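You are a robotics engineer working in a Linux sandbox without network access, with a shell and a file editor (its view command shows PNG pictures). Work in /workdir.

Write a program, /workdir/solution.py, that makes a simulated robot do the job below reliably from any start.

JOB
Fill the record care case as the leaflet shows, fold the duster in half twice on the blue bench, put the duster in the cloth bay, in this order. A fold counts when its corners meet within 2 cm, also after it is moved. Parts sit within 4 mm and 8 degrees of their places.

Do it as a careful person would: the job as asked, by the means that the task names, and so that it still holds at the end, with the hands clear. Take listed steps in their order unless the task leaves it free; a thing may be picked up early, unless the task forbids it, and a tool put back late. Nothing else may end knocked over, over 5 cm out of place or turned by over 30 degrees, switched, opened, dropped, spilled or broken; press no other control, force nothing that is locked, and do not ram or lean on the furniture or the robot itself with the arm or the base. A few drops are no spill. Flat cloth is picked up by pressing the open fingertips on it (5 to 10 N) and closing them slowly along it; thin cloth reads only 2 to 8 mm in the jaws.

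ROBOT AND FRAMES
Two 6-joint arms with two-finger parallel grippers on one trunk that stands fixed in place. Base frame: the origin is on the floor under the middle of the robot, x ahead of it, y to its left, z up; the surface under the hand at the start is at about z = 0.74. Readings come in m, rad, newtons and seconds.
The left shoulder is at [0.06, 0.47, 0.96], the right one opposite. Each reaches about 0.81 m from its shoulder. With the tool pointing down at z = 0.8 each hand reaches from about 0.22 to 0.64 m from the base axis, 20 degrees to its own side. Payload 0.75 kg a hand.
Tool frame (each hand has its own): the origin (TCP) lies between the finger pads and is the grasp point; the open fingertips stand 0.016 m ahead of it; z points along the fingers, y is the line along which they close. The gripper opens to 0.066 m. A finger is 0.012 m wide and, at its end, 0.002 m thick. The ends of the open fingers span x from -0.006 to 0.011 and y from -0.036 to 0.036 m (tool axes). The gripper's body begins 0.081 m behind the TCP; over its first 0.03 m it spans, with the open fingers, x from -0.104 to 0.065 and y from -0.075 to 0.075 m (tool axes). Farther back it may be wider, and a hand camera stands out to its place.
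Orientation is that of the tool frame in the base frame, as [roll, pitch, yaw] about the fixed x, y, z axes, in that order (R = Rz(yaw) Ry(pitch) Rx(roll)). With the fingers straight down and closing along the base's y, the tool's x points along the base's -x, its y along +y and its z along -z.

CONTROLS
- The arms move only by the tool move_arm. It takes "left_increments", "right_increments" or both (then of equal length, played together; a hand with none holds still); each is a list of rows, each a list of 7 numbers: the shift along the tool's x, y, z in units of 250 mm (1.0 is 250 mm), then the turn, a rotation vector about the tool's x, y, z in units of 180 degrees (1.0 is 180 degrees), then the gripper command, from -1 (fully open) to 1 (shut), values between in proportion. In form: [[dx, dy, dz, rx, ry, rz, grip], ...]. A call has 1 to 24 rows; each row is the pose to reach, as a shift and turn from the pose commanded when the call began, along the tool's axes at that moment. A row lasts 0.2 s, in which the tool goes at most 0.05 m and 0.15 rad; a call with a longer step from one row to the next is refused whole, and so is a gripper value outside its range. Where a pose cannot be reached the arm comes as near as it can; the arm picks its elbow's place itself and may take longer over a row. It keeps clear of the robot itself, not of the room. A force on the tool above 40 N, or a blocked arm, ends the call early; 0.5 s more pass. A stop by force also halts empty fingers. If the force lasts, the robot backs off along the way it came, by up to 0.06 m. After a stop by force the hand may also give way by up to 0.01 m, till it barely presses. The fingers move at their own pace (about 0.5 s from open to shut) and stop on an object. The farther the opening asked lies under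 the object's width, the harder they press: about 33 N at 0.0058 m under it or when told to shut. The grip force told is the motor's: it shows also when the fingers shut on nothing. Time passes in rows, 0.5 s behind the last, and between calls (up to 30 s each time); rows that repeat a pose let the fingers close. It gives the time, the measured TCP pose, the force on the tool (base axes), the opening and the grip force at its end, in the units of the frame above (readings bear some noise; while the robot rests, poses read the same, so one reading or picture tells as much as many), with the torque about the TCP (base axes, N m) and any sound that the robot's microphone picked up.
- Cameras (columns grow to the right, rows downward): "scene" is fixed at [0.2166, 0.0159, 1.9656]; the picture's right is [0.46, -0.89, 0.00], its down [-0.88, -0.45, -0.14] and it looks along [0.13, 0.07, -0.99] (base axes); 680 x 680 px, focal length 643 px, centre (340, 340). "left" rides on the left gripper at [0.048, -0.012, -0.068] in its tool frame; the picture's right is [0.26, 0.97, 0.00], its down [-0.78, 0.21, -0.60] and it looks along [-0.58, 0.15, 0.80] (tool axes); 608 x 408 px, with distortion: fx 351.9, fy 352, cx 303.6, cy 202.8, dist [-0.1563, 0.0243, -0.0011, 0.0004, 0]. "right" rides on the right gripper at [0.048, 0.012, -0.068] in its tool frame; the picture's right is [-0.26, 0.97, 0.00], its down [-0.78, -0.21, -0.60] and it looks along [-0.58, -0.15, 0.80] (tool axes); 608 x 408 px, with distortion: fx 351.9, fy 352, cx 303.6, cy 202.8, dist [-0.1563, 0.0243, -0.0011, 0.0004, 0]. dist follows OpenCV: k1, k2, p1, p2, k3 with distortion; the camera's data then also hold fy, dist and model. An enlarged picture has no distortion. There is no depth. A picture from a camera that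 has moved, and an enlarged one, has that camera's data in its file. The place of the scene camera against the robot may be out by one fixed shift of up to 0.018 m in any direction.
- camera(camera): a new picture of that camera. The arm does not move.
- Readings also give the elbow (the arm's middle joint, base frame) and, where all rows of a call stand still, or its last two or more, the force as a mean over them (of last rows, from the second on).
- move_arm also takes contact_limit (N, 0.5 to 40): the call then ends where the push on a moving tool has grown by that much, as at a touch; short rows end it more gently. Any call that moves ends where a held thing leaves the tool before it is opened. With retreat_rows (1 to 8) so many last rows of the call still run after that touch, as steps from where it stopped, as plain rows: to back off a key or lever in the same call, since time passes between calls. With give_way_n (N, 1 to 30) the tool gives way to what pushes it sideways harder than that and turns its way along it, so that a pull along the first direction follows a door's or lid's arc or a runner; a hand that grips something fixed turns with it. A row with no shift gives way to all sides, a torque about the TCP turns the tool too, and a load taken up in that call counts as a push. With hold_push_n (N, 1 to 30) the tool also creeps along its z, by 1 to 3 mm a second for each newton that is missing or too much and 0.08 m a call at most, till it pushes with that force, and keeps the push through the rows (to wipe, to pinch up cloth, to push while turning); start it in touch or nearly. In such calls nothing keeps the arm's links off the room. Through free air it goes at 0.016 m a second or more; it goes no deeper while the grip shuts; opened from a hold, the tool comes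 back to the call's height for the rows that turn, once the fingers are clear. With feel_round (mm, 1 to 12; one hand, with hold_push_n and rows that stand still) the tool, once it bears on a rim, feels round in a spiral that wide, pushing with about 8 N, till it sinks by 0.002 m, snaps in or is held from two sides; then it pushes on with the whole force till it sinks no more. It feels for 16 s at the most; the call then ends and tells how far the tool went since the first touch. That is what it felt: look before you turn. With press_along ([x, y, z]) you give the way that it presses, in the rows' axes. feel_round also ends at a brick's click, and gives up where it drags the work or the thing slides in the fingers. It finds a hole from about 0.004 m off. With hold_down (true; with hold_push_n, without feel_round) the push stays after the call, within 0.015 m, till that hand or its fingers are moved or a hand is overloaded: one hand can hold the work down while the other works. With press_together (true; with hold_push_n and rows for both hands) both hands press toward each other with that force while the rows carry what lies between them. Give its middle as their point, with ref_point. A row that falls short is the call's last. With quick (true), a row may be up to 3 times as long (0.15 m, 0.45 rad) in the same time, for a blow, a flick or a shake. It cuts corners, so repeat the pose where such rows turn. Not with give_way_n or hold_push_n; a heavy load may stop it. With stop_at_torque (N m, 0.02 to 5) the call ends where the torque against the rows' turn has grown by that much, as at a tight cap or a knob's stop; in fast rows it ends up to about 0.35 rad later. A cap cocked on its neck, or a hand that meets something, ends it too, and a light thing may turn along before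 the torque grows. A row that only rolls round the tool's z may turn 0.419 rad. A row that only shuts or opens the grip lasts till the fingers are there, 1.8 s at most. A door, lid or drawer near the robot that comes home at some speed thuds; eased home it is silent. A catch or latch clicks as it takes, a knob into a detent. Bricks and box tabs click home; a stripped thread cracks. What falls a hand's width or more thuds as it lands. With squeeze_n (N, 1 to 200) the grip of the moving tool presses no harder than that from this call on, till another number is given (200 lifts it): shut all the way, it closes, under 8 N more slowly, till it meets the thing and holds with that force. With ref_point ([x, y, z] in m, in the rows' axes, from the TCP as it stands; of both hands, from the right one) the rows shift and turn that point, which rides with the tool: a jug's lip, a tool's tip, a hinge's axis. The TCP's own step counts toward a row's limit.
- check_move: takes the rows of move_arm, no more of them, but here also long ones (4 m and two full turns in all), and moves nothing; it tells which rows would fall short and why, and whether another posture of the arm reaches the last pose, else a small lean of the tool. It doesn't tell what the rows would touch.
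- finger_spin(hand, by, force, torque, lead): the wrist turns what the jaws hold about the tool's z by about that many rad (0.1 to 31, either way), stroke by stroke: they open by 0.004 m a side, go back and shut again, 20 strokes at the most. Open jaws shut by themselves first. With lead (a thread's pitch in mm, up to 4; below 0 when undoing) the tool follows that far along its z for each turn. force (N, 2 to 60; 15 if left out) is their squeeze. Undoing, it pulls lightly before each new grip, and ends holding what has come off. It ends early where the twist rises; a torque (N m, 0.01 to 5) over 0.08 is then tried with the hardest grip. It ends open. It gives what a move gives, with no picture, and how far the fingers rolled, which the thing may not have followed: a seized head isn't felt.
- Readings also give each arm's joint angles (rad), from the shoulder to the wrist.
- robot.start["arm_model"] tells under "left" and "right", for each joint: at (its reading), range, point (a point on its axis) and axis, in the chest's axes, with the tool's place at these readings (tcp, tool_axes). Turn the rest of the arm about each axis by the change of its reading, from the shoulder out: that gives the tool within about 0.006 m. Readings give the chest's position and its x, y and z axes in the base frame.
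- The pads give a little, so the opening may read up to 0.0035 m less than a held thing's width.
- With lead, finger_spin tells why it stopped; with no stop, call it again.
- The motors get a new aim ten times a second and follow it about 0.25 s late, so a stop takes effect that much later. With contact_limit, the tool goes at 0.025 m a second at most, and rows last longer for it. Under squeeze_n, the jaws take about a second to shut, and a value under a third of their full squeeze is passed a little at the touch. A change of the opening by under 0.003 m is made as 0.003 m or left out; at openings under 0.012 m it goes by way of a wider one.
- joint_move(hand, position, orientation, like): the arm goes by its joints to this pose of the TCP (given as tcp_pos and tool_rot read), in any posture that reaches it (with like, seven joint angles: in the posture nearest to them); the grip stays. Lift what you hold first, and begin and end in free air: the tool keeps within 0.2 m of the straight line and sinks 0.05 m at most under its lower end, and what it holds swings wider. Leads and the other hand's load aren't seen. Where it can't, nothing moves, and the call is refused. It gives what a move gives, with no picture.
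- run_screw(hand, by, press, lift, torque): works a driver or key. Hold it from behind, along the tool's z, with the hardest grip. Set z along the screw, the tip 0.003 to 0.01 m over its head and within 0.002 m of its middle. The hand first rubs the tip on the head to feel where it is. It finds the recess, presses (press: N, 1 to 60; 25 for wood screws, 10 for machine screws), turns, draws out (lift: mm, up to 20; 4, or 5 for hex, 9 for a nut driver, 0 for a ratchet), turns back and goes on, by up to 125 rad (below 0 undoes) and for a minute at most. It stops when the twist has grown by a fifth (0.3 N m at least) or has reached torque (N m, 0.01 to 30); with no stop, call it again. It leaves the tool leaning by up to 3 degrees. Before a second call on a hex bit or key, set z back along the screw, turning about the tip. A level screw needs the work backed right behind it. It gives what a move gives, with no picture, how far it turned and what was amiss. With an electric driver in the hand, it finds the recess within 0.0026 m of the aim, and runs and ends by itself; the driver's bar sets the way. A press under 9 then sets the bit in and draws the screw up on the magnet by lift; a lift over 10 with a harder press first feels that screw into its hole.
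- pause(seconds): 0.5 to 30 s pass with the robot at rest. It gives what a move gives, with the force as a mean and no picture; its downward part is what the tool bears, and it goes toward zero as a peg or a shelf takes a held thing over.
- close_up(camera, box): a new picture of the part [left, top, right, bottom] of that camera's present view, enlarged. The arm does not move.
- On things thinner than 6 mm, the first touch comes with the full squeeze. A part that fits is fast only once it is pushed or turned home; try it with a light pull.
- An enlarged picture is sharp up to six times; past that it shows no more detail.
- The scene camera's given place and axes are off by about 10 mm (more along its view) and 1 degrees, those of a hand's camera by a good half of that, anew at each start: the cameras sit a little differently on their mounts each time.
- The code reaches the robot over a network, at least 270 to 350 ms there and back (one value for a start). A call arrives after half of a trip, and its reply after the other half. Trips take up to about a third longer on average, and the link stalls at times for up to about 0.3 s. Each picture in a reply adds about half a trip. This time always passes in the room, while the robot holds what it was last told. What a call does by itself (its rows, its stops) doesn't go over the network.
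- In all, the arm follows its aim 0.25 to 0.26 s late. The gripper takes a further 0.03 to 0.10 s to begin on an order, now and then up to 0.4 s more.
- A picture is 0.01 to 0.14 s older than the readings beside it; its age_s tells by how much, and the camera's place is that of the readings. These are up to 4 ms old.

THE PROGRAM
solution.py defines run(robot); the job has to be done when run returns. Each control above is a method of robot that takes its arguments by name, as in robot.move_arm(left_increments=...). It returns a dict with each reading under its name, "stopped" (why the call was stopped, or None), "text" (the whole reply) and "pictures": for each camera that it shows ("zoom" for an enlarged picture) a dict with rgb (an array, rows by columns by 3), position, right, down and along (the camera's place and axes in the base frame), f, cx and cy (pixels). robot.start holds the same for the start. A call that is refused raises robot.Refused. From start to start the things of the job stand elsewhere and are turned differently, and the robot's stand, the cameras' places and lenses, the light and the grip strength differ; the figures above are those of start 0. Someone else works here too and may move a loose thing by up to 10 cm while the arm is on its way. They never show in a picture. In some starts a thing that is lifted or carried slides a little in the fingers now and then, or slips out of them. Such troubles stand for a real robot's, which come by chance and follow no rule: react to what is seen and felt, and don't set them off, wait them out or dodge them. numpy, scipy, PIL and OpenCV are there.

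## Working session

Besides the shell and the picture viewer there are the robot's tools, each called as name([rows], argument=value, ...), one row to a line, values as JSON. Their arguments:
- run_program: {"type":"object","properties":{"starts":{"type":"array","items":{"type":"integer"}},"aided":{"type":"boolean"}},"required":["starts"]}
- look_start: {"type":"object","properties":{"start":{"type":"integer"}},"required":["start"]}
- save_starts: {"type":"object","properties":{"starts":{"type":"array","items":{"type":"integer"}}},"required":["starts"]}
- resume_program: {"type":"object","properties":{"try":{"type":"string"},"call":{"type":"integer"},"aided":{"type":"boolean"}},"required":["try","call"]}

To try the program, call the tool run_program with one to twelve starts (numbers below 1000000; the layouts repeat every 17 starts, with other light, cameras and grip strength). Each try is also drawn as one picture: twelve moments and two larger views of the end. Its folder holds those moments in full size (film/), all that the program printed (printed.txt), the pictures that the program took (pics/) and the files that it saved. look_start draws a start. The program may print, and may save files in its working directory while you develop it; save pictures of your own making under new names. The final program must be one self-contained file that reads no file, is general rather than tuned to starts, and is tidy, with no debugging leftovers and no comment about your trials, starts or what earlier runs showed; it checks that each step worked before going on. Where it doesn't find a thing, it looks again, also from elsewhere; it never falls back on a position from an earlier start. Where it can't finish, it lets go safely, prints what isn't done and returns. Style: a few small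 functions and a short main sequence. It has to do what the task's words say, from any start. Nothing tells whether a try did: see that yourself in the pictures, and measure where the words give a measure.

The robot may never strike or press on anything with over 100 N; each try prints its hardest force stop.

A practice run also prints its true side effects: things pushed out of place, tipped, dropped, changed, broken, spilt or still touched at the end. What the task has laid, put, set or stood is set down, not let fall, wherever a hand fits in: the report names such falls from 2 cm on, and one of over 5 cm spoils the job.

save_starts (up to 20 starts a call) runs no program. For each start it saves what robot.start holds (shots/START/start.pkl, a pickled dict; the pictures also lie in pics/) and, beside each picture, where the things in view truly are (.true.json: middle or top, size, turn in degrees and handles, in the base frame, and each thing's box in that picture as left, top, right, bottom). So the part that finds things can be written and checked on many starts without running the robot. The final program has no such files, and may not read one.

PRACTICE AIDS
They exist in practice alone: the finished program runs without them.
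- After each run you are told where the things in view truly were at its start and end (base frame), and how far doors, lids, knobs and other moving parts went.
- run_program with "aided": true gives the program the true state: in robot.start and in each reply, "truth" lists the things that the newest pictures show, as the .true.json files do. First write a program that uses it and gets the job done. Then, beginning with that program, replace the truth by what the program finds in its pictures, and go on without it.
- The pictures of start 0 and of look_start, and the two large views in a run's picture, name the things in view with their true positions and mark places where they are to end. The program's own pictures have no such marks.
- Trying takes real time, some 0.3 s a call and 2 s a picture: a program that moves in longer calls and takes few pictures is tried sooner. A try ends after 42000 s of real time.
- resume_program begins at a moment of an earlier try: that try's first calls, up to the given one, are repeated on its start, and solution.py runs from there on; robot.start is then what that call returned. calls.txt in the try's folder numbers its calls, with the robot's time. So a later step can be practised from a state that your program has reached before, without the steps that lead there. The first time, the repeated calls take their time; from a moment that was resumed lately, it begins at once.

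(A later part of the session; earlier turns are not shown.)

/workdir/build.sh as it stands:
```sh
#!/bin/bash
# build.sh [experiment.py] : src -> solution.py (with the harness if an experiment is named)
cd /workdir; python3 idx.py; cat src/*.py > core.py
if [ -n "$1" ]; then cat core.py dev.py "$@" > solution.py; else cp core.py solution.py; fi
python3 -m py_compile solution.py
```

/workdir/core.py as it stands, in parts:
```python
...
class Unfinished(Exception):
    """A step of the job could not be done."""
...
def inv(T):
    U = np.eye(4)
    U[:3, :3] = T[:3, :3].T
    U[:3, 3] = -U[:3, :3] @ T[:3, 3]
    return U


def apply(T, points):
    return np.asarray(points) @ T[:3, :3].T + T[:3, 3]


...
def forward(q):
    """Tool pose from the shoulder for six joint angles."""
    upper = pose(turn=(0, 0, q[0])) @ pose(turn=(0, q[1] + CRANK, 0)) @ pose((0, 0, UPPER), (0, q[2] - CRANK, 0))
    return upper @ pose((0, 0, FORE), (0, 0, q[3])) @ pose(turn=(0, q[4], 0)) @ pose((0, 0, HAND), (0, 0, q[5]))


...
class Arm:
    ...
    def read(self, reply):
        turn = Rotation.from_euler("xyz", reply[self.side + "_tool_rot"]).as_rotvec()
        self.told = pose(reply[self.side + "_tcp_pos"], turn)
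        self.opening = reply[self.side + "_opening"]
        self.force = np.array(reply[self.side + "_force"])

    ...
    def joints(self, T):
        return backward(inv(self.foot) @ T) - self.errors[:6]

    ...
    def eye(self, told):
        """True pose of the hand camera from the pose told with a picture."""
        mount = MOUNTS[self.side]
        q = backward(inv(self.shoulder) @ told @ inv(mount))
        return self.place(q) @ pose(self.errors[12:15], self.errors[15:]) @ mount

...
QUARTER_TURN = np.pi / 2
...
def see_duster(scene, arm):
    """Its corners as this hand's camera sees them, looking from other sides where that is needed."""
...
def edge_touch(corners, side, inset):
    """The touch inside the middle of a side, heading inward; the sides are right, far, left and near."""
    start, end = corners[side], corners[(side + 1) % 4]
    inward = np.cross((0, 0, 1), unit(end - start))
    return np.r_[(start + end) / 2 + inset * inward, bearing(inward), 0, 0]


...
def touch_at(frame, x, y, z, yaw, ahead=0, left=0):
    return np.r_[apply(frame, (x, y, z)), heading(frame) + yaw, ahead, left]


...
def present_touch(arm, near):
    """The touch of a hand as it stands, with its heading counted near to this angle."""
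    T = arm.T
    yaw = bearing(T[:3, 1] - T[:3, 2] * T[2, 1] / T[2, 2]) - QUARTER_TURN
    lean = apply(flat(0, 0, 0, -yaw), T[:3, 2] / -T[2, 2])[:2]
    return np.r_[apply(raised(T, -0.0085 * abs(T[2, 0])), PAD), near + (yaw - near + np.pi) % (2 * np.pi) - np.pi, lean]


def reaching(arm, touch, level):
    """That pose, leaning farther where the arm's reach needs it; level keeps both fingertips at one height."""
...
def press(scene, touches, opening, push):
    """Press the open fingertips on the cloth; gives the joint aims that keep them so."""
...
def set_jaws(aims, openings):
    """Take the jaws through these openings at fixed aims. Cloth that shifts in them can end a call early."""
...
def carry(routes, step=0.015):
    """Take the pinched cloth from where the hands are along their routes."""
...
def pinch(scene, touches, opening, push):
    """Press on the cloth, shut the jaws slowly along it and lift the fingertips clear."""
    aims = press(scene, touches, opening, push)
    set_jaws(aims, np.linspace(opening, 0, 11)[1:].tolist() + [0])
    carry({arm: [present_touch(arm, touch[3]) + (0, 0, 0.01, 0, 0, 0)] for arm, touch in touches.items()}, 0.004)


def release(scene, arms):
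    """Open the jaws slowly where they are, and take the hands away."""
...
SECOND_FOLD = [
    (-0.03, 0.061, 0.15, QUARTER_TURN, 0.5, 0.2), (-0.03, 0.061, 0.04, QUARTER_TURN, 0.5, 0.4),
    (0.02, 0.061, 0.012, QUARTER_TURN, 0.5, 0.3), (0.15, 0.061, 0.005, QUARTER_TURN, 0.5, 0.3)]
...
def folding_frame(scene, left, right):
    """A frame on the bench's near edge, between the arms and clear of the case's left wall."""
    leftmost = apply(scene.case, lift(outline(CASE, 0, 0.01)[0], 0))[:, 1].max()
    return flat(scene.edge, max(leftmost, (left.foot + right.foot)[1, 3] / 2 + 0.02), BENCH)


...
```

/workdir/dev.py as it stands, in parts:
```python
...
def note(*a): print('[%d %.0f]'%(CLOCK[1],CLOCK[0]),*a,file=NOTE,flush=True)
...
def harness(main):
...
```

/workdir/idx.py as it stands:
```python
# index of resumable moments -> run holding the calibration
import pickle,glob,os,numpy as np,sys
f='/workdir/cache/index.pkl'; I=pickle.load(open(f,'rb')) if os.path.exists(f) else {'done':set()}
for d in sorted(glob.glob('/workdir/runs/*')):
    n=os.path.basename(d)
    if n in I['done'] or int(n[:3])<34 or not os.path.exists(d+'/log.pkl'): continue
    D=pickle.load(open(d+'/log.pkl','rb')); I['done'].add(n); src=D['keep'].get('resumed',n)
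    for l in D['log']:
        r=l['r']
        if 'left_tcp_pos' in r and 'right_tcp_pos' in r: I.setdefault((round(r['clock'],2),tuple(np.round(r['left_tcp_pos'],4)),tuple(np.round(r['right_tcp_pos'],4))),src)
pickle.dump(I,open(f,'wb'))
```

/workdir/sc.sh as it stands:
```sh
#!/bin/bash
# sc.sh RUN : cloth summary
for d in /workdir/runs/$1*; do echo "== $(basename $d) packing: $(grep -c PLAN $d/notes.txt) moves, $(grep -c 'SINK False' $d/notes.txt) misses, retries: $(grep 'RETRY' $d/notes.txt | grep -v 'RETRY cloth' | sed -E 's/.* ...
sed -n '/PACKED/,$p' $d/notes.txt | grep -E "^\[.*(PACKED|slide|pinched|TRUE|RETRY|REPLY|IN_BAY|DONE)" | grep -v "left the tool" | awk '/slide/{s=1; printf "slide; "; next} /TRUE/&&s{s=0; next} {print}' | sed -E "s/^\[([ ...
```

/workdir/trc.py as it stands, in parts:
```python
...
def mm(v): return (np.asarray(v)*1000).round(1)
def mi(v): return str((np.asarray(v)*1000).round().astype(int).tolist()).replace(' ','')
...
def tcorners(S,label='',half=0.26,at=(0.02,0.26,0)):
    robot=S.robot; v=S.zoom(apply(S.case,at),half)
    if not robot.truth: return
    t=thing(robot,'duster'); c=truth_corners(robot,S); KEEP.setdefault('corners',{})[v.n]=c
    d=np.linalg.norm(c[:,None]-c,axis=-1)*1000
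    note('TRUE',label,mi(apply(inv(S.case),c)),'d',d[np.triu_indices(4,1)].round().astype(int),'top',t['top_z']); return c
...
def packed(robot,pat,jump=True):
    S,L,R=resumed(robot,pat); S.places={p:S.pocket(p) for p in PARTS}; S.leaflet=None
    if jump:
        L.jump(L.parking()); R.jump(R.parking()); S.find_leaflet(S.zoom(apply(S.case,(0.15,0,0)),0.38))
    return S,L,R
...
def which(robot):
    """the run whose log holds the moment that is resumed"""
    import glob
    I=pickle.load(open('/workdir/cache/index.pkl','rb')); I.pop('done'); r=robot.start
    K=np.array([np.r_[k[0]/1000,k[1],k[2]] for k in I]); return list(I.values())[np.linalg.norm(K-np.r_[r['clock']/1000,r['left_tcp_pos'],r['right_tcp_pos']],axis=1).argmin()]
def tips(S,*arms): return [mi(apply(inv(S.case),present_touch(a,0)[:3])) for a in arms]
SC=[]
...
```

```bash
cd /workdir && ./sc.sh 091; tail -30 runs/091_start1/notes.txt | cut -c1-200
```

```text
== 091_start0 packing: 12 moves, 14 misses, retries: ssp 'the spare stylus pod does not go in');
340 PACKED;slide; [383 967] pinched [r 1.7 l 1.8];397 released [299 298 4 2 300 299] top 0.749;428 pinched [r 2.1 l 2.3];442 released [5 5 6 2 6 6] top 0.76;469 pinched [r 1.8];478 released [9 8 6 2 4 2] top 0.771;484 END [9 8 6 2 4 2] top 0.771;484 IN_BAY True;484 DONE;
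== 091_start1 packing: 7 moves, 0 misses, retries: 

<run_path>.Unfinished: the record brush is out of reach
== 091_start2 packing: 12 moves, 8 misses, retries: 
296 PACKED;slide; [339 901] pinched [r 1.6 l 1.8];353 released [299 301 4 6 297 299] top 0.754;384 pinched [r 1.6 l 3.0];398 released [4 3 3 1 4 5] top 0.76;425 RETRY cloth Retrythe duster is not in the jaws [0.0658 0.0];434 released [3 2 3 1 3 3] top 0.76;461 RETRY cloth Retrythe duster is not in the jaws [0.0658 0.0];470 released [4 2 3 2 2 2] top 0.757;
<run_path>.Unfinished: there is no room for the hand at the duster
== 091_start3 packing: 10 moves, 1 misses, retries: 
227 PACKED;slide; [271 707] pinched [r 1.8 l 1.9];285 released [296 298 2 3 295 297] top 0.752;316 pinched [r 3.7 l 4.3];329 released [12 13 1 2 11 12] top 0.757;358 RETRY cloth Retrythe duster is not in the jaws [0.0658 0.0];367 released [13 12 1 2 12 11] top 0.753;396 pinched [r 1.5];405 released [35 35 2 8 36 36] top 0.768;411 END [35 35 2 8 36 36] top 0.768;411 IN_BAY False;
<run_path>.Unfinished: the duster does not lie folded in its bay
== 091_start4 packing: 13 moves, 2 misses, retries: 
278 PACKED;slide; [320 855] pinched [r 1.8 l 1.8];334 released [298 300 2 3 297 299] top 0.75;364 pinched [r 2.0 l 2.6];378 released [110 113 111 4 9 11] top 0.766;406 pinched [r 1.8];415 released [15 23 22 9 10 4] top 0.766;421 END [15 23 22 9 10 4] top 0.766;421 IN_BAY False;
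<run_path>.Unfinished: the duster does not lie folded in its bay
== 091_start5 packing: 10 moves, 1 misses, retries: 
232 PACKED;slide; [274 747] pinched [r 1.8 l 1.8];288 released [298 301 2 4 297 300] top 0.753;318 pinched [r 1.8 l 2.7];332 released [14 14 7 0 19 19] top 0.766;359 RETRY cloth Retrythe duster is not in the jaws [0.0657 0.0];368 released [11 13 6 2 17 18] top 0.753;395 RETRY cloth Retrythe duster is not in the jaws [0.0657 0.0];404 released [ 7 8 6 2 13 13] top 0.75;431 RETRY cloth Retrythe duster is not in the jaws [0.0657 0.0];440 released [ 6 7 6 2 12 13] top 0.749;
<run_path>.Unfinished: there is no room for the hand at the duster
== 091_start6 packing: 12 moves, 1 misses, retries: rw 'stopped in row 7 (right hand): the held thing ;
259 PACKED;slide; [302 779] pinched [r 1.8 l 1.8];316 released [299 300 2 1 298 299] top 0.752;346 pinched [r 2.2 l 2.9];359 released [4 5 1 2 3 3] top 0.754;386 pinched [r 4.0];395 released [10 9 4 2 7 6] top 0.759;401 END [10 9 4 2 7 6] top 0.759;401 IN_BAY True;401 DONE;
== 091_start7 packing: 10 moves, 2 misses, retries: rb 'the record brush is not where it was');
217 PACKED;slide; [259 687] pinched [r 1.8 l 1.8];273 released [299 300 2 1 298 299] top 0.746;302 pinched [r 2.0 l 3.3];315 released [11 8 3 10 14 8] top 0.759;342 RETRY cloth Retrythe duster is not in the jaws [0.066 0.0];351 released [12 8 3 10 14 8] top 0.756;378 RETRY cloth Retrythe duster is not in the jaws [0.066 0.0];387 released [11 6 3 11 14 7] top 0.757;414 RETRY cloth Retrythe duster is not in the jaws [0.066 0.0];423 released [10 6 3 10 13 7] top 0.758;450 RETRY cloth Retrythe duster is not in the jaws [0.066 0.0];459 released [11 6 3 11 14 7] top 0.759;
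<run_path>.Unfinished: the duster is out of the right hand's reach
== 091_start8 packing: 10 moves, 2 misses, retries: 
239 PACKED;slide; [282 743] pinched [r 1.7 l 1.7];296 released [298 300 2 2 297 299] top 0.749;328 pinched [r 1.9 l 4.4];342 released [15 17 6 2 11 12] top 0.768;
<run_path>.Unfinished: there is no room for the hand at the duster
[158 427]  held [ 0.8 -0.1  1. ] tilt 0.6 m 1.60 open 0.031 TRUE-ERR [0.5, 0.1, 0.4] prior [0.6, 0.7, -0.6]
[158 427]  case [0. 0. 0.] tilt 0.0 share 0.90
[159 430]   lower [-2.1 -0.7 -0.4] z 53.2 F [ 0.7  0.1 -2.2]
[160 432]   lower [3.2 2.3 0.9] z 54.5 F [ 2.7  2.2 -2.2]
[161 435]   lower [-0.5 -0.8 -1. ] z 52.6 F [ 1.2 -0.1 -2. ]
[162 438]   lower [0.1 0.4 2.5] z 46.7 F [-2.1  0.4  1.4]
[163 441]   lower [-0.5  0.6  2.6] z 39.2 F [ 0.   1.  -2.4]
[163 441] SINK True
[165 444]   jaws 38.0 37.8
[166 446]   move [0.9 0.6 1.9] z 76.5 F [ 3.7  4.  -1. ]
[169 454] SURVEY [('bl', [0.5, -0.8]), ('sa', [-0.1, -1.3]), ('rw', [-0.4, 0.6]), ('ssp', [-0.2, 1.4]), ('rb', [-2.3, 3.2])] case [ 388.4 -150.6] -0.3
[169 454] Traceback (most recent call last):
  File "solution.py", line 1560, in run
    try: main(spy)
         ~~~~^^^^^
  File "solution.py", line 1684, in main
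    S,L,R=setup(robot); pack(S,[L,R]); note('PACKED'); fold_and_stow(S,L,R); note('DONE')
                        ~~~~^^^^^^^^^
  File "solution.py", line 1206, in pack
    move, held = plan_move(scene, arms, waiting[0]), None
                 ~~~~~~~~~^^^^^^^^^^^^^^^^^^^^^^^^^
  File "solution.py", line 1599, in g
    r=f(*a,**k)
  File "solution.py", line 1030, in plan_move
    part = in_the_way(scene, arms, part)
  File "solution.py", line 1013, in in_the_way
    raise Unfinished("the %s is out of reach" % part.name)
<run_path>.Unfinished: the record brush is out of reach

[169 454] cpu 29.30393152
```

```bash
cd /workdir && for s in 2 5 7 8 3 4; do echo == $s; sed -n '/PACKED/,$p' runs/091_start$s/notes.txt | grep -E "see|TRUE|pressed|pinched|line .* in (stow|press|pinch|reaching|fold)" | tail -8 | cut -c1-220; done
```

```text
== 2
[449 1204] pressed [('r', '[3,2,3]', 'roll', np.float64(-0.003), 'lean', 0.61, 18.0)]
[470 1242] TRUE released [[-127,356,1],[-127,353,3],[-128,354,2],[-127,353,1]] d [4 2 3 2 2 2] top 0.757
[476 1261] see l [[-105,207],[40,229],[25,380],[-127,356]] spans [[146,155],[151,151]] off [[0,0],[0,-3],[-1,-2],[0,-3]]
[482 1280] see r [[-104,207],[41,235],[26,383],[-127,356]] spans [[147,155],[151,149]] off [[0,0],[0,-3],[-1,-2],[0,-3]]
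  File "solution.py", line 1520, in fold_and_stow
  File "solution.py", line 1495, in stow
  File "solution.py", line 1410, in pinch
  File "solution.py", line 1366, in press
== 5
[419 1132] pressed [('r', '[4,6,9]', 'roll', np.float64(-0.316), 'lean', 0.64, 20.0)]
[440 1170] TRUE released [[-115,326,1],[-115,332,3],[-117,333,2],[-116,320,1]] d [ 6  7  6  2 12 13] top 0.749
[446 1188] see l [[-54,189],[84,258],[18,391],[-118,332]] spans [[154,149],[156,149]] off [[3,-6],[3,0],[1,1],[2,-12]]
[452 1206] see r [[-54,190],[85,262],[15,394],[-119,333]] spans [[156,147],[157,149]] off [[4,-7],[4,-1],[2,0],[3,-13]]
  File "solution.py", line 1520, in fold_and_stow
  File "solution.py", line 1495, in stow
  File "solution.py", line 1410, in pinch
  File "solution.py", line 1366, in press
== 7
[459 1185] TRUE released [[-95,525,1],[-91,535,3],[-100,529,2],[-97,523,1]] d [11  6  3 11 14  7] top 0.759
[465 1202] see l [[-50,387],[91,454],[40,579],[-104,533]] spans [[156,152],[156,134]] off [[9,-8],[13,2],[4,-4],[7,-10]]
[471 1220] see r [[-48,385],[101,460],[40,582],[-102,534]] spans [[167,150],[159,136]] off [[7,-9],[11,1],[2,-5],[5,-11]]
  File "solution.py", line 1520, in fold_and_stow
  File "solution.py", line 1495, in stow
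  File "solution.py", line 1410, in pinch
  File "solution.py", line 1364, in press
  File "solution.py", line 1345, in reaching
== 8
[328 866] pinched [('r', 1.9), ('l', 4.4)]
[342 905] TRUE released [[-124,353,1],[-130,367,2],[-131,368,1],[-129,356,1]] d [15 17  6  2 11 12] top 0.768
[348 923] see l [[-123,208],[31,235],[22,377],[-132,367]] spans [[156,155],[160,143]] off [[8,-14],[2,0],[1,1],[3,-11]]
[354 943] see r [[-123,208],[37,240],[24,380],[-131,369]] spans [[163,155],[161,141]] off [[7,-16],[1,-2],[0,-1],[2,-13]]
  File "solution.py", line 1520, in fold_and_stow
  File "solution.py", line 1495, in stow
  File "solution.py", line 1410, in pinch
  File "solution.py", line 1366, in press
== 3
[367 959] TRUE released [[-129,372,1],[-129,359,4],[-131,360,3],[-130,371,1]] d [13 12  1  2 12 11] top 0.753
[373 976] see l [[-121,211],[25,227],[21,377],[-132,371]] spans [[147,153],[161,150]] off [[3,1],[3,-12],[1,-11],[2,0]]
[379 995] see r [[-121,212],[25,231],[22,379],[-131,373]] spans [[147,153],[161,148]] off [[2,-1],[2,-14],[0,-13],[1,-2]]
[382 1008] pressed [('r', '[1,3,2]', 'roll', np.float64(0.005), 'lean', 0.61, 18.0)]
[396 1027] pinched [('r', 1.5)]
[405 1050] TRUE released [[-59,179,22],[-61,146,10],[-69,148,9],[-59,179,24]] d [35 35  2  8 36 36] top 0.768
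[411 1067] TRUE END [[-59,179,22],[-61,146,10],[-69,148,9],[-59,179,24]] d [35 35  2  8 36 36] top 0.768
  File "solution.py", line 1531, in fold_and_stow
== 4
[378 1011] TRUE released [[-21,350,1],[-130,366,2],[-133,368,1],[-132,357,1]] d [110 113 111   4   9  11] top 0.766
[384 1029] see l [[-125,219],[24,222],[49,365],[-132,370]] spans [[149,181],[151,145]] off [[-70,-15],[2,-4],[-1,-2],[0,-13]]
[390 1048] see r [[-126,221],[25,232],[48,370],[-133,370]] spans [[151,181],[149,140]] off [[-69,-21],[3,-4],[0,-2],[1,-13]]
[393 1061] pressed [('r', '[3,5,3]', 'roll', np.float64(-0.001), 'lean', 0.53, 19.0)]
[406 1086] pinched [('r', 1.8)]
[415 1109] TRUE released [[-28,169,10],[-42,174,12],[-50,176,9],[-50,172,7]] d [15 23 22  9 10  4] top 0.766
[421 1126] TRUE END [[-28,169,10],[-42,174,12],[-50,176,9],[-50,172,7]] d [15 23 22  9 10  4] top 0.766
  File "solution.py", line 1531, in fold_and_stow
```

```bash
cd /workdir && for s in 0 2 3 4 5 6 7 8; do echo == $s; sed -n '/PACKED/,$p' runs/091_start$s/notes.txt | grep -E "see|TRUE|pressed|pinched|LIFTED" | awk '/TRUE/{n++} n==2||(n==3&&/TRUE/)' | sed -E "s/np.float64//g; s/[(),']+ / /g; s/^\[([0-9]+) [0-9]+\]/\1/" | cut -c1-170; done
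```

```text
== 0
397 TRUE released [[181,361,2],[-118,361,2],[-117,362,1],[182,357,1]] d [299 298   4   2 300 299] top 0.749
403 see l [[-118,215],[181,211],[182,360],[-117,364]] spans [[300,300],[149,149]] off [[-1,1],[-1,-3],[0,-2],[0,-3]]
409 see r [[-118,217],[181,218],[182,362],[-117,366]] spans [[299,299],[149,144]] off [[-1,-1],[-1,-5],[0,-4],[0,-5]]
414 pressed [('r '[4,3,2] 'roll (-0.003 'lean 0.53 25.0 ('l '[0,-1,0] 'roll (0.004 'lean -0.26 28.0)]
428 pinched [('r 2.1 ('l 2.3)]
430 LIFTED [35,235,153] [34,346,153] [[43,347,22],[21,345,22],[28,348,17],[39,343,18]]
442 TRUE released [[-124,367,1],[-128,369,3],[-129,369,1],[-128,363,1]] d [5 5 6 2 6 6] top 0.76
== 2
353 TRUE released [[183,355,2],[-116,369,1],[-118,363,1],[181,352,1]] d [299 301   4   6 297 299] top 0.754
359 see l [[-120,225],[178,206],[187,355],[-116,372]] spans [[299,304],[147,149]] off [[-4,0],[0,-3],[-2,-9],[-6,-3]]
365 see r [[-120,232],[178,214],[185,355],[-118,374]] spans [[298,303],[142,142]] off [[-2,0],[2,-5],[0,-11],[-4,-3]]
370 pressed [('r '[4,5,3] 'roll (-0.003 'lean 0.53 24.0 ('l '[1,-2,1] 'roll (0.0 'lean -0.26 28.0)]
384 pinched [('r 1.6 ('l 3.0)]
386 LIFTED [28,238,147] [40,348,155] [[52,366,25],[21,368,28],[30,367,21],[49,359,21]]
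398 TRUE released [[-131,366,1],[-134,366,3],[-134,367,2],[-132,363,1]] d [4 3 3 1 4 5] top 0.76
== 3
285 TRUE released [[176,362,2],[-120,365,1],[-122,363,1],[175,360,1]] d [296 298   2   3 295 297] top 0.752
291 see l [[-123,217],[176,213],[177,363],[-123,367]] spans [[299,300],[150,150]] off [[-1,-1],[3,-2],[1,-4],[-2,-3]]
297 see r [[-122,226],[175,218],[178,363],[-122,369]] spans [[297,300],[144,145]] off [[-2,-1],[2,-4],[0,-6],[-3,-3]]
302 pressed [('r '[3,4,2] 'roll (-0.0 'lean 0.53 24.0 ('l '[1,-1,1] 'roll (0.002 'lean -0.26 29.0)]
316 pinched [('r 3.7 ('l 4.3)]
318 LIFTED [28,237,154] [29,352,155] [[33,351,20],[16,362,24],[18,361,19],[24,358,19]]
329 TRUE released [[-127,381,1],[-129,370,4],[-130,369,3],[-128,381,2]] d [12 13  1  2 11 12] top 0.757
== 4
334 TRUE released [[180,363,2],[-118,367,1],[-120,365,1],[179,362,1]] d [298 300   2   3 297 299] top 0.75
340 see l [[-119,220],[181,214],[184,364],[-119,370]] spans [[300,303],[151,149]] off [[-4,-1],[1,-3],[-1,-5],[-5,-2]]
346 see r [[-120,226],[179,219],[181,364],[-120,371]] spans [[300,300],[145,145]] off [[-1,-1],[2,-4],[0,-6],[-2,-2]]
351 pressed [('r '[3,4,2] 'roll (-0.003 'lean 0.54 22.0 ('l '[2,-1,1] 'roll (-0.006 'lean -0.25 26.0)]
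364 pinched [('r 2.0 ('l 2.6)]
366 LIFTED [28,239,141] [35,348,156] [[52,358,22],[21,373,29],[23,373,23],[43,364,21]]
378 TRUE released [[-21,350,1],[-130,366,2],[-133,368,1],[-132,357,1]] d [110 113 111   4   9  11] top 0.766
== 5
288 TRUE released [[180,361,2],[-118,363,1],[-121,360,1],[179,359,1]] d [298 301   2   4 297 300] top 0.753
294 see l [[-118,217],[181,212],[183,361],[-120,366]] spans [[299,303],[149,149]] off [[-3,0],[2,-3],[-1,-6],[-4,-2]]
300 see r [[-120,225],[178,218],[181,362],[-121,367]] spans [[299,302],[142,144]] off [[-1,-1],[3,-4],[0,-7],[-2,-3]]
305 pressed [('r '[4,5,2] 'roll (-0.002 'lean 0.52 22.0 ('l '[2,-1,2] 'roll (-0.005 'lean -0.26 26.0)]
318 pinched [('r 1.8 ('l 2.7)]
320 LIFTED [31,239,146] [36,347,160] [[45,358,26],[14,364,31],[18,363,26],[44,360,24]]
332 TRUE released [[-126,347,1],[-131,360,1],[-131,360,1],[-129,341,1]] d [14 14  7  0 19 19] top 0.766
== 6
316 TRUE released [[178,366,2],[-121,361,1],[-122,360,1],[177,365,1]] d [299 300   2   1 298 299] top 0.752
322 see l [[-117,215],[181,218],[180,367],[-122,364]] spans [[298,303],[149,149]] off [[-2,-1],[1,-3],[0,-4],[-3,-2]]
328 see r [[-118,221],[179,223],[179,367],[-124,365]] spans [[297,302],[144,144]] off [[-1,-1],[2,-5],[1,-6],[-2,-2]]
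332 pressed [('r '[3,4,2] 'roll (0.001 'lean 0.55 24.0 ('l '[3,-1,1] 'roll (-0.0 'lean -0.26 26.0)]
346 pinched [('r 2.2 ('l 2.9)]
348 LIFTED [32,237,154] [32,350,156] [[40,356,22],[25,359,26],[28,356,20],[33,355,20]]
359 TRUE released [[-129,366,1],[-132,365,4],[-133,367,3],[-130,366,2]] d [4 5 1 2 3 3] top 0.754
== 7
273 TRUE released [[184,546,2],[-115,553,2],[-116,553,1],[183,544,1]] d [299 300   2   1 298 299] top 0.746
279 see l [[-120,410],[177,398],[183,546],[-118,557]] spans [[298,301],[147,148]] off [[1,0],[3,-4],[2,-4],[0,-2]]
285 see r [[-119,410],[179,401],[186,546],[-116,558]] spans [[299,302],[147,146]] off [[-2,0],[1,-5],[0,-5],[-3,-2]]
290 pressed [('r '[2,4,2] 'roll (0.001 'lean 0.53 24.0 ('l '[2,-2,2] 'roll (-0.006 'lean -0.26 29.0)]
302 pinched [('r 2.0 ('l 3.3)]
304 LIFTED [28,424,153] [33,534,158] [[55,543,24],[32,552,36],[42,547,20],[52,545,21]]
315 TRUE released [[-123,557,1],[-118,567,3],[-127,564,1],[-126,556,1]] d [11  8  3 10 14  8] top 0.759
== 8
296 TRUE released [[182,361,2],[-116,364,2],[-118,364,1],[181,359,1]] d [298 300   2   2 297 299] top 0.749
302 see l [[-119,216],[181,212],[184,360],[-118,365]] spans [[300,302],[149,149]] off [[-2,1],[2,-1],[0,-1],[-3,-1]]
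308 see r [[-119,220],[179,215],[182,360],[-119,366]] spans [[297,300],[146,145]] off [[0,1],[3,-2],[1,-2],[-1,-1]]
313 pressed [('r '[2,2,2] 'roll (0.0 'lean 0.53 25.0 ('l '[1,-2,2] 'roll (-0.001 'lean -0.26 29.0)]
328 pinched [('r 1.9 ('l 4.4)]
330 LIFTED [28,234,147] [35,347,155] [[55,342,21],[20,362,25],[42,359,18],[48,355,19]]
342 TRUE released [[-124,353,1],[-130,367,2],[-131,368,1],[-129,356,1]] d [15 17  6  2 11 12] top 0.768
```

```bash
cd /workdir && cat pk.py; ls runs/091_start4/pics | tail -12; ls runs/091_start8/pics | tail -6
```

```text
# pk.py cols height run:n,n ... : montage of the pictures of calls n (harness numbering)
import sys
from tools import *
ims=[];lab=[];H=int(sys.argv[2])
for a in sys.argv[3:]:
    r,ns=a.split(':'); d=rd(r)[-1]; D=load(d); allv=[v['n'] for v in D['views']]
    calls=[l['n'] for l in D['log'] if l['call'] in ('camera','close_up')]
    fs=sorted([f for f in glob.glob(d+'/pics/*.png') if not os.path.basename(f).startswith('000')],key=lambda f:int(os.path.basename(f).split('_')[0]))
    for n in ns.split(','):
        sel=[c for c in calls if int(n.split('-')[0])<=c<=int(n.split('-')[-1])] if '-' in n else [max(c for c in calls if c<=int(n))]
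        for c in sel:
            im=cv2.imread(fs[calls.index(c)-len(calls)])[...,::-1]; ims.append(cv2.resize(im,(H*im.shape[1]//im.shape[0],H),interpolation=cv2.INTER_AREA)); lab.append('%s:%d'%(r[:3],c))
mont(ims,int(sys.argv[1]),'v/a.png',labels=lab,scale=1)
431_left.json
431_left.png
434_scene.json
434_scene.png
437_right.json
437_right.png
465_zoom.json
465_zoom.png
468_right.json
468_right.png
471_zoom.json
471_zoom.png
391_left.json
391_left.png
394_scene.json
394_scene.png
397_right.json
397_right.png
```

```bash
cd /workdir && python3 pk.py 4 400 091_start8:342 091_start5:332 091_start2:398 091_start4:378 091_start3:329 091_start7:315 091_start0:442 091_start6:359
```

```text
(no output)
```

View /workdir/v/a.png

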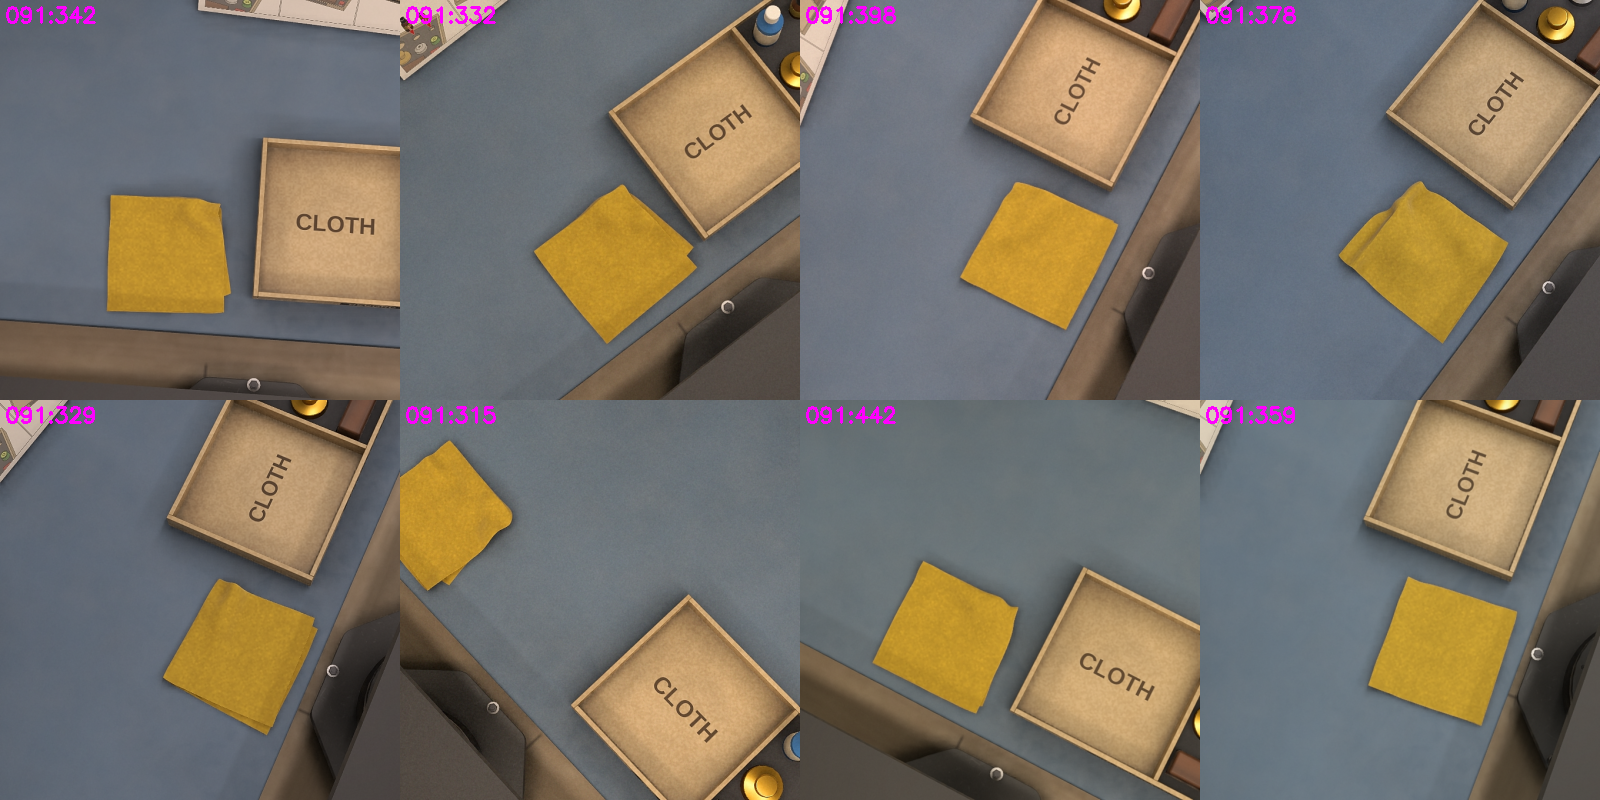

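```bash
cd /workdir
cat > e49.py <<'E'
GIVE=np.array([0,3.7,3,6,10,0])/1000
def pushing(aim, push):
    sink=np.array([forward(aim)[2,3]-forward(aim+d)[2,3] for d in 1e-4*np.eye(6)])/1e-4
    return aim+push*GIVE*sink
def fold(scene, left, right, corners, route, leans, opening, push, inset):
    touches = {right: edge_touch(see_duster(scene, right), 0, inset), left: edge_touch(corners, 2, 0.012)}
    touches[left][3] = touches[right][3]
    touches[right][4], touches[left][4] = leans
    note('aim',[mi(apply(inv(scene.case),t[:3])) for t in touches.values()])
    pinch(scene, touches, opening, push)
    lifted = {arm: present_touch(arm, QUARTER_TURN) + (0, 0, 0.15, 0, 0, 0) for arm in touches}
    carry({arm: [touch] for arm, touch in lifted.items()})
    for arm, touch in lifted.items():
        arm.trim = arm.trim + arm.joints(reaching(arm, touch, False)) - arm.q
    width = np.linalg.norm((lifted[left] - lifted[right])[:2]) + 0.004
    route = [touch_at(folding_frame(scene, left, right), *touch) for touch in route]
    carry({right: route, left: [touch + (width * np.cos(touch[3]), width * np.sin(touch[3]), 0, 0, leans[1] - touch[4], 0) for touch in route]})
    release(scene, [left, right])
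def main(robot):
    S,L,R=packed(robot,which(robot)); SC.append(S); tcorners(S,'strip')
    fold(S,L,R,see_duster(S,L),SECOND_FOLD,(0.5,-0.25),0.045,18,0.007)
run=harness(main)
E
cat > fl.sh <<'E'
#!/bin/bash
# fl.sh COUNT [regex]: terse cloth lines of the newest runs
for d in $(ls -d /workdir/runs/* | tail -${1:-1}); do echo "== $(basename $d)"; grep -E "${2:-VARIANT|aim|pressed|pinched|LIFTED|TRUE (rel|END)|RETRY|Error|\.Unfinished|\.Retry|REPLY}" $d/notes.txt | grep -v "left the tool\|^  " | sed -E "s/np.float64//g; s/[()']//g; s/, / /g; s/^\[([0-9]+) [0-9]+\]/\1/; s/  +/ /g" | cut -c1-${W:-150}; done
E
chmod +x fl.sh; ./build.sh trc.py e49.py
```

```text
(no output)
```

resume_program(try="091_start5", call=288, aided=true)

```text
start 5: the program ran to its end; ended at 910 s after 48 calls; force stops 0; side effects: none; picture: runs/092_start5/film.png
truly, at the start (base frame, m): wash bottle middle [0.644, -0.158, 0.788], turned -56.0 degrees; stylus fluid bottle middle [0.667, -0.229, 0.771], turned -64.0 degrees; stylus brush middle [0.55, -0.337, 0.761], turned -75.0 degrees; record weight middle [0.561, -0.075, 0.762], turned -99.0 degrees; single adapter middle [0.563, -0.152, 0.754], turned -68.0 degrees; bubble level middle [0.612, -0.238, 0.753], turned -85.0 degrees; record brush middle [0.574, 0.059, 0.755], turned -74.0 degrees; spare stylus pod middle [0.642, -0.331, 0.756], turned -52.0 degrees; duster middle [0.47, 0.271, 0.742], its own corners [[0.301, 0.39, 0.741], [0.341, 0.115, 0.741], [0.637, 0.146, 0.741], [0.594, 0.438, 0.741]], 98% lying open; blue bench top [0.625, 0.1, 0.74], turned -90.0 degrees; cloth bay top [0.4, -0.071, 0.746], turned -90.0 degrees; record care case middle [0.4, -0.155, 0.755], turned -90.0 degrees
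truly, at the end (base frame, m): wash bottle middle [0.465, -0.201, 0.794], turned -101.0 degrees; stylus fluid bottle middle [0.467, -0.258, 0.777], turned -127.0 degrees; stylus brush middle [0.466, -0.31, 0.767], turned 14.0 degrees; record weight middle [0.399, -0.204, 0.768], turned -69.0 degrees; single adapter middle [0.401, -0.264, 0.76], turned -24.0 degrees; bubble level middle [0.399, -0.312, 0.759], turned 154.0 degrees; record brush middle [0.334, -0.225, 0.761], turned -90.0 degrees; spare stylus pod middle [0.333, -0.309, 0.762], turned 180.0 degrees; duster middle [0.342, 0.148, 0.743], its own corners [[0.269, 0.206, 0.741], [0.265, 0.219, 0.742], [0.266, 0.22, 0.741], [0.268, 0.207, 0.742]], 27% lying open; blue bench top [0.625, 0.1, 0.74], turned -90.0 degrees; cloth bay top [0.4, -0.071, 0.746], turned -90.0 degrees
```

resume_program(try="091_start8", call=296, aided=true)

```text
start 8: the program ran to its end; ended at 915 s after 50 calls; force stops 0; side effects: none; picture: runs/093_start8/film.png
truly, at the start (base frame, m): wash bottle middle [0.616, -0.142, 0.788], turned -70.0 degrees; stylus fluid bottle middle [0.6, -0.244, 0.771], turned -57.0 degrees; stylus brush middle [0.507, -0.371, 0.761], turned -93.0 degrees; record weight middle [0.55, -0.088, 0.762], turned -85.0 degrees; single adapter middle [0.551, -0.167, 0.754], turned -82.0 degrees; bubble level middle [0.548, -0.248, 0.753], turned -85.0 degrees; record brush middle [0.567, 0.009, 0.755], turned -91.0 degrees; spare stylus pod middle [0.62, -0.322, 0.756], turned -108.0 degrees; duster middle [0.47, 0.271, 0.742], its own corners [[0.301, 0.39, 0.741], [0.341, 0.115, 0.741], [0.637, 0.146, 0.741], [0.594, 0.438, 0.741]], 98% lying open; blue bench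 top [0.625, 0.1, 0.74], turned -90.0 degrees; cloth bay top [0.4, -0.071, 0.746], turned -90.0 degrees; record care case middle [0.4, -0.155, 0.755], turned -90.0 degrees
truly, at the end (base frame, m): wash bottle middle [0.466, -0.2, 0.794], turned -100.0 degrees; stylus fluid bottle middle [0.467, -0.256, 0.777], turned -58.0 degrees; stylus brush middle [0.465, -0.309, 0.767], turned 58.0 degrees; record weight middle [0.4, -0.204, 0.768], turned -40.0 degrees; single adapter middle [0.399, -0.263, 0.76], turned -21.0 degrees; bubble level middle [0.4, -0.312, 0.759], turned 5.0 degrees; record brush middle [0.334, -0.225, 0.761], turned 90.0 degrees; spare stylus pod middle [0.334, -0.309, 0.762], turned 90.0 degrees; duster middle [0.334, 0.14, 0.744], its own corners [[0.272, 0.221, 0.741], [0.27, 0.223, 0.742], [0.227, 0.152, 0.737], [0.228, 0.134, 0.736]], 31% lying open; blue bench top [0.625, 0.1, 0.74], turned -90.0 degrees; cloth bay top [0.4, -0.071, 0.746], turned -90.0 degrees
```

resume_program(try="091_start4", call=334, aided=true)

```text
start 4: the program ran to its end; ended at 1014 s after 47 calls; force stops 0; side effects: none; picture: runs/094_start4/film.png
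truly, at the start (base frame, m): wash bottle middle [0.652, -0.155, 0.788], turned -71.0 degrees; stylus fluid bottle middle [0.707, -0.162, 0.771], turned -68.0 degrees; stylus brush middle [0.587, -0.321, 0.761], turned -76.0 degrees; record weight middle [0.635, -0.061, 0.762], turned -55.0 degrees; single adapter middle [0.554, -0.172, 0.754], turned -95.0 degrees; bubble level middle [0.549, -0.273, 0.753], turned -105.0 degrees; record brush middle [0.542, -0.004, 0.755], turned -98.0 degrees; spare stylus pod middle [0.631, -0.255, 0.756], turned -56.0 degrees; duster middle [0.47, 0.271, 0.742], its own corners [[0.301, 0.39, 0.741], [0.341, 0.115, 0.741], [0.637, 0.146, 0.741], [0.594, 0.439, 0.741]], 98% lying open; blue bench top [0.625, 0.1, 0.74], turned -90.0 degrees; cloth bay top [0.4, -0.071, 0.746], turned -90.0 degrees; record care case middle [0.4, -0.155, 0.755], turned -90.0 degrees
truly, at the end (base frame, m): wash bottle middle [0.466, -0.2, 0.794], turned 5.0 degrees; stylus fluid bottle middle [0.467, -0.256, 0.777], turned -8.0 degrees; stylus brush middle [0.467, -0.31, 0.767], turned -61.0 degrees; record weight middle [0.4, -0.205, 0.768], turned -24.0 degrees; single adapter middle [0.4, -0.264, 0.76], turned -19.0 degrees; bubble level middle [0.4, -0.314, 0.759], turned -45.0 degrees; record brush middle [0.335, -0.225, 0.761], turned -90.0 degrees; spare stylus pod middle [0.334, -0.31, 0.762], turned -179.0 degrees; duster middle [0.345, 0.156, 0.742], its own corners [[0.271, 0.219, 0.741], [0.268, 0.22, 0.743], [0.268, 0.223, 0.742], [0.269, 0.218, 0.741]], 26% lying open; blue bench top [0.625, 0.1, 0.74], turned -90.0 degrees; cloth bay top [0.4, -0.071, 0.746], turned -90.0 degrees
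```

```bash
cd /workdir && ./fl.sh 3
```

```text
== 092_start5
16 aim [[29,228,0] [32,351,0]]
21 pressed [r [2,2,2] roll -0.004 lean 0.5 19.0 l [1,0,2] roll -0.005 lean -0.25 21.0]
34 pinched [r 1.8 l 2.7]
36 LIFTED [27,230,153] [32,347,160] [[51,351,28],[12,366,30],[23,368,25],[49,356,25]]
48 TRUE released [[-131,361,1],[-135,374,2],[-134,375,1],[-132,362,2]] d [14 14 2 2 12 13] top 0.756
== 093_start8
16 aim [[30,226,0] [33,351,0]]
21 pressed [r [2,0,2] roll -0.001 lean 0.51 18.0 l [1,-1,2] roll -0.001 lean -0.26 22.0]
36 pinched [r 2.1 l 1.7]
38 LIFTED [29,227,153] [34,350,157] [[38,364,26],[17,366,27],[-4,312,1],[60,292,1]]
50 TRUE released [[-128,376,1],[-130,378,2],[-173,307,-3],[-172,289,-4]] d [ 3 82 98 83 99 18] top 0.766
== 094_start4
16 aim [[30,229,0] [33,355,0]]
21 pressed [r [1,2,2] roll -0.0 lean 0.51 19.0 l [1,0,2] roll -0.003 lean -0.25 21.0]
34 pinched [r 2.2 l 2.9]
36 LIFTED [28,230,147] [32,353,155] [[43,370,23],[13,373,27],[21,373,21],[40,370,20]]
47 TRUE released [[-129,374,1],[-132,375,3],[-132,378,2],[-131,373,1]] d [4 5 2 3 3 5] top 0.753
```

```bash
cd /workdir
cat > e50.py <<'E'
exec(open('/workdir/e49.py').read().split('def main')[0])
def pinch(scene, touches, opening, push):
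    aims = press(scene, touches, opening, push); ops=np.linspace(opening, 0, 11)[1:].tolist() + [0]
    for part in (ops[:0],ops[:3],ops[3:6],ops[6:]):
        set_jaws(aims, part); [scene.robot.camera(camera=a.side) for a in touches]; note('pics',tips(scene,*touches),[a.force.round().tolist() for a in touches])
    carry({arm: [present_touch(arm, touch[3]) + (0, 0, 0.01, 0, 0, 0)] for arm, touch in touches.items()}, 0.004)
    note('pinched',[(a.side[0],mm(a.opening).item()) for a in touches])
def main(robot):
    S,L,R=packed(robot,which(robot)); SC.append(S); tcorners(S,'strip')
    fold(S,L,R,see_duster(S,L),SECOND_FOLD,(0.5,-0.25),0.045,25,0.007)
run=harness(main)
E
python3 - <<'E'
a=open('/workdir/e49.py').read().split('def main')[0]; b=open('/workdir/e50.py').read().split('\n',1)[1]
open('/workdir/e50.py','w').write(b); open('/workdir/f3.py','w').write(a)
E
./build.sh trc.py f3.py e50.py
```

```text
(no output)
```

resume_program(try="091_start5", call=288, aided=true)

```text
start 5: the program ran to its end; ended at 917 s after 56 calls; force stops 0; side effects: none; picture: runs/095_start5/film.png
truly, at the start (base frame, m): wash bottle middle [0.644, -0.158, 0.788], turned -56.0 degrees; stylus fluid bottle middle [0.667, -0.229, 0.771], turned -64.0 degrees; stylus brush middle [0.55, -0.337, 0.761], turned -75.0 degrees; record weight middle [0.561, -0.075, 0.762], turned -99.0 degrees; single adapter middle [0.563, -0.152, 0.754], turned -68.0 degrees; bubble level middle [0.612, -0.238, 0.753], turned -85.0 degrees; record brush middle [0.574, 0.059, 0.755], turned -74.0 degrees; spare stylus pod middle [0.642, -0.331, 0.756], turned -52.0 degrees; duster middle [0.47, 0.271, 0.742], its own corners [[0.301, 0.39, 0.741], [0.341, 0.115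, 0.741], [0.637, 0.146, 0.741], [0.594, 0.438, 0.741]], 98% lying open; blue bench top [0.625, 0.1, 0.74], turned -90.0 degrees; cloth bay top [0.4, -0.071, 0.746], turned -90.0 degrees; record care case middle [0.4, -0.155, 0.755], turned -90.0 degrees
truly, at the end (base frame, m): wash bottle middle [0.465, -0.201, 0.794], turned -101.0 degrees; stylus fluid bottle middle [0.467, -0.258, 0.777], turned -127.0 degrees; stylus brush middle [0.466, -0.31, 0.767], turned 14.0 degrees; record weight middle [0.399, -0.204, 0.768], turned -69.0 degrees; single adapter middle [0.401, -0.264, 0.76], turned -24.0 degrees; bubble level middle [0.399, -0.312, 0.759], turned 154.0 degrees; record brush middle [0.334, -0.225, 0.761], turned -90.0 degrees; spare stylus pod middle [0.333, -0.309, 0.762], turned 180.0 degrees; duster middle [0.347, 0.149, 0.742], its own corners [[0.269, 0.212, 0.741], [0.268, 0.21, 0.744], [0.268, 0.212, 0.742], [0.269, 0.211, 0.741]], 26% lying open; blue bench top [0.625, 0.1, 0.74], turned -90.0 degrees; cloth bay top [0.4, -0.071, 0.746], turned -90.0 degrees
```

```bash
cd /workdir && ./fl.sh 1 'pics|pressed|pinched|LIFT|TRUE rel|Err' && python3 pk.py 4 300 095:22-42
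```

```text
== 095_start5
21 pressed [r [2,1,2] roll 0.003 lean 0.51 23.0 l [1,0,2] roll -0.004 lean -0.25 30.0]
23 pics [[31,230,2] [32,351,2]] [[1.0 0.0 23.0] [2.0 1.0 30.0]]
28 pics [[30,230,2] [33,350,2]] [[-2.0 -4.0 25.0] [-2.0 1.0 28.0]]
34 pics [[31,232,2] [33,350,2]] [[5.0 3.0 30.0] [3.0 -1.0 32.0]]
41 pics [[30,233,2] [33,350,2]] [[4.0 1.0 30.0] [-6.0 2.0 26.0]]
42 pinched [r 2.4 l 2.7]
44 LIFTED [27,232,147] [31,350,158] [[41,369,25],[4,369,31],[17,372,24],[40,371,24]]
56 TRUE released [[-131,367,1],[-132,365,4],[-132,367,2],[-131,366,1]] d [4 1 1 3 3 2] top 0.75
```

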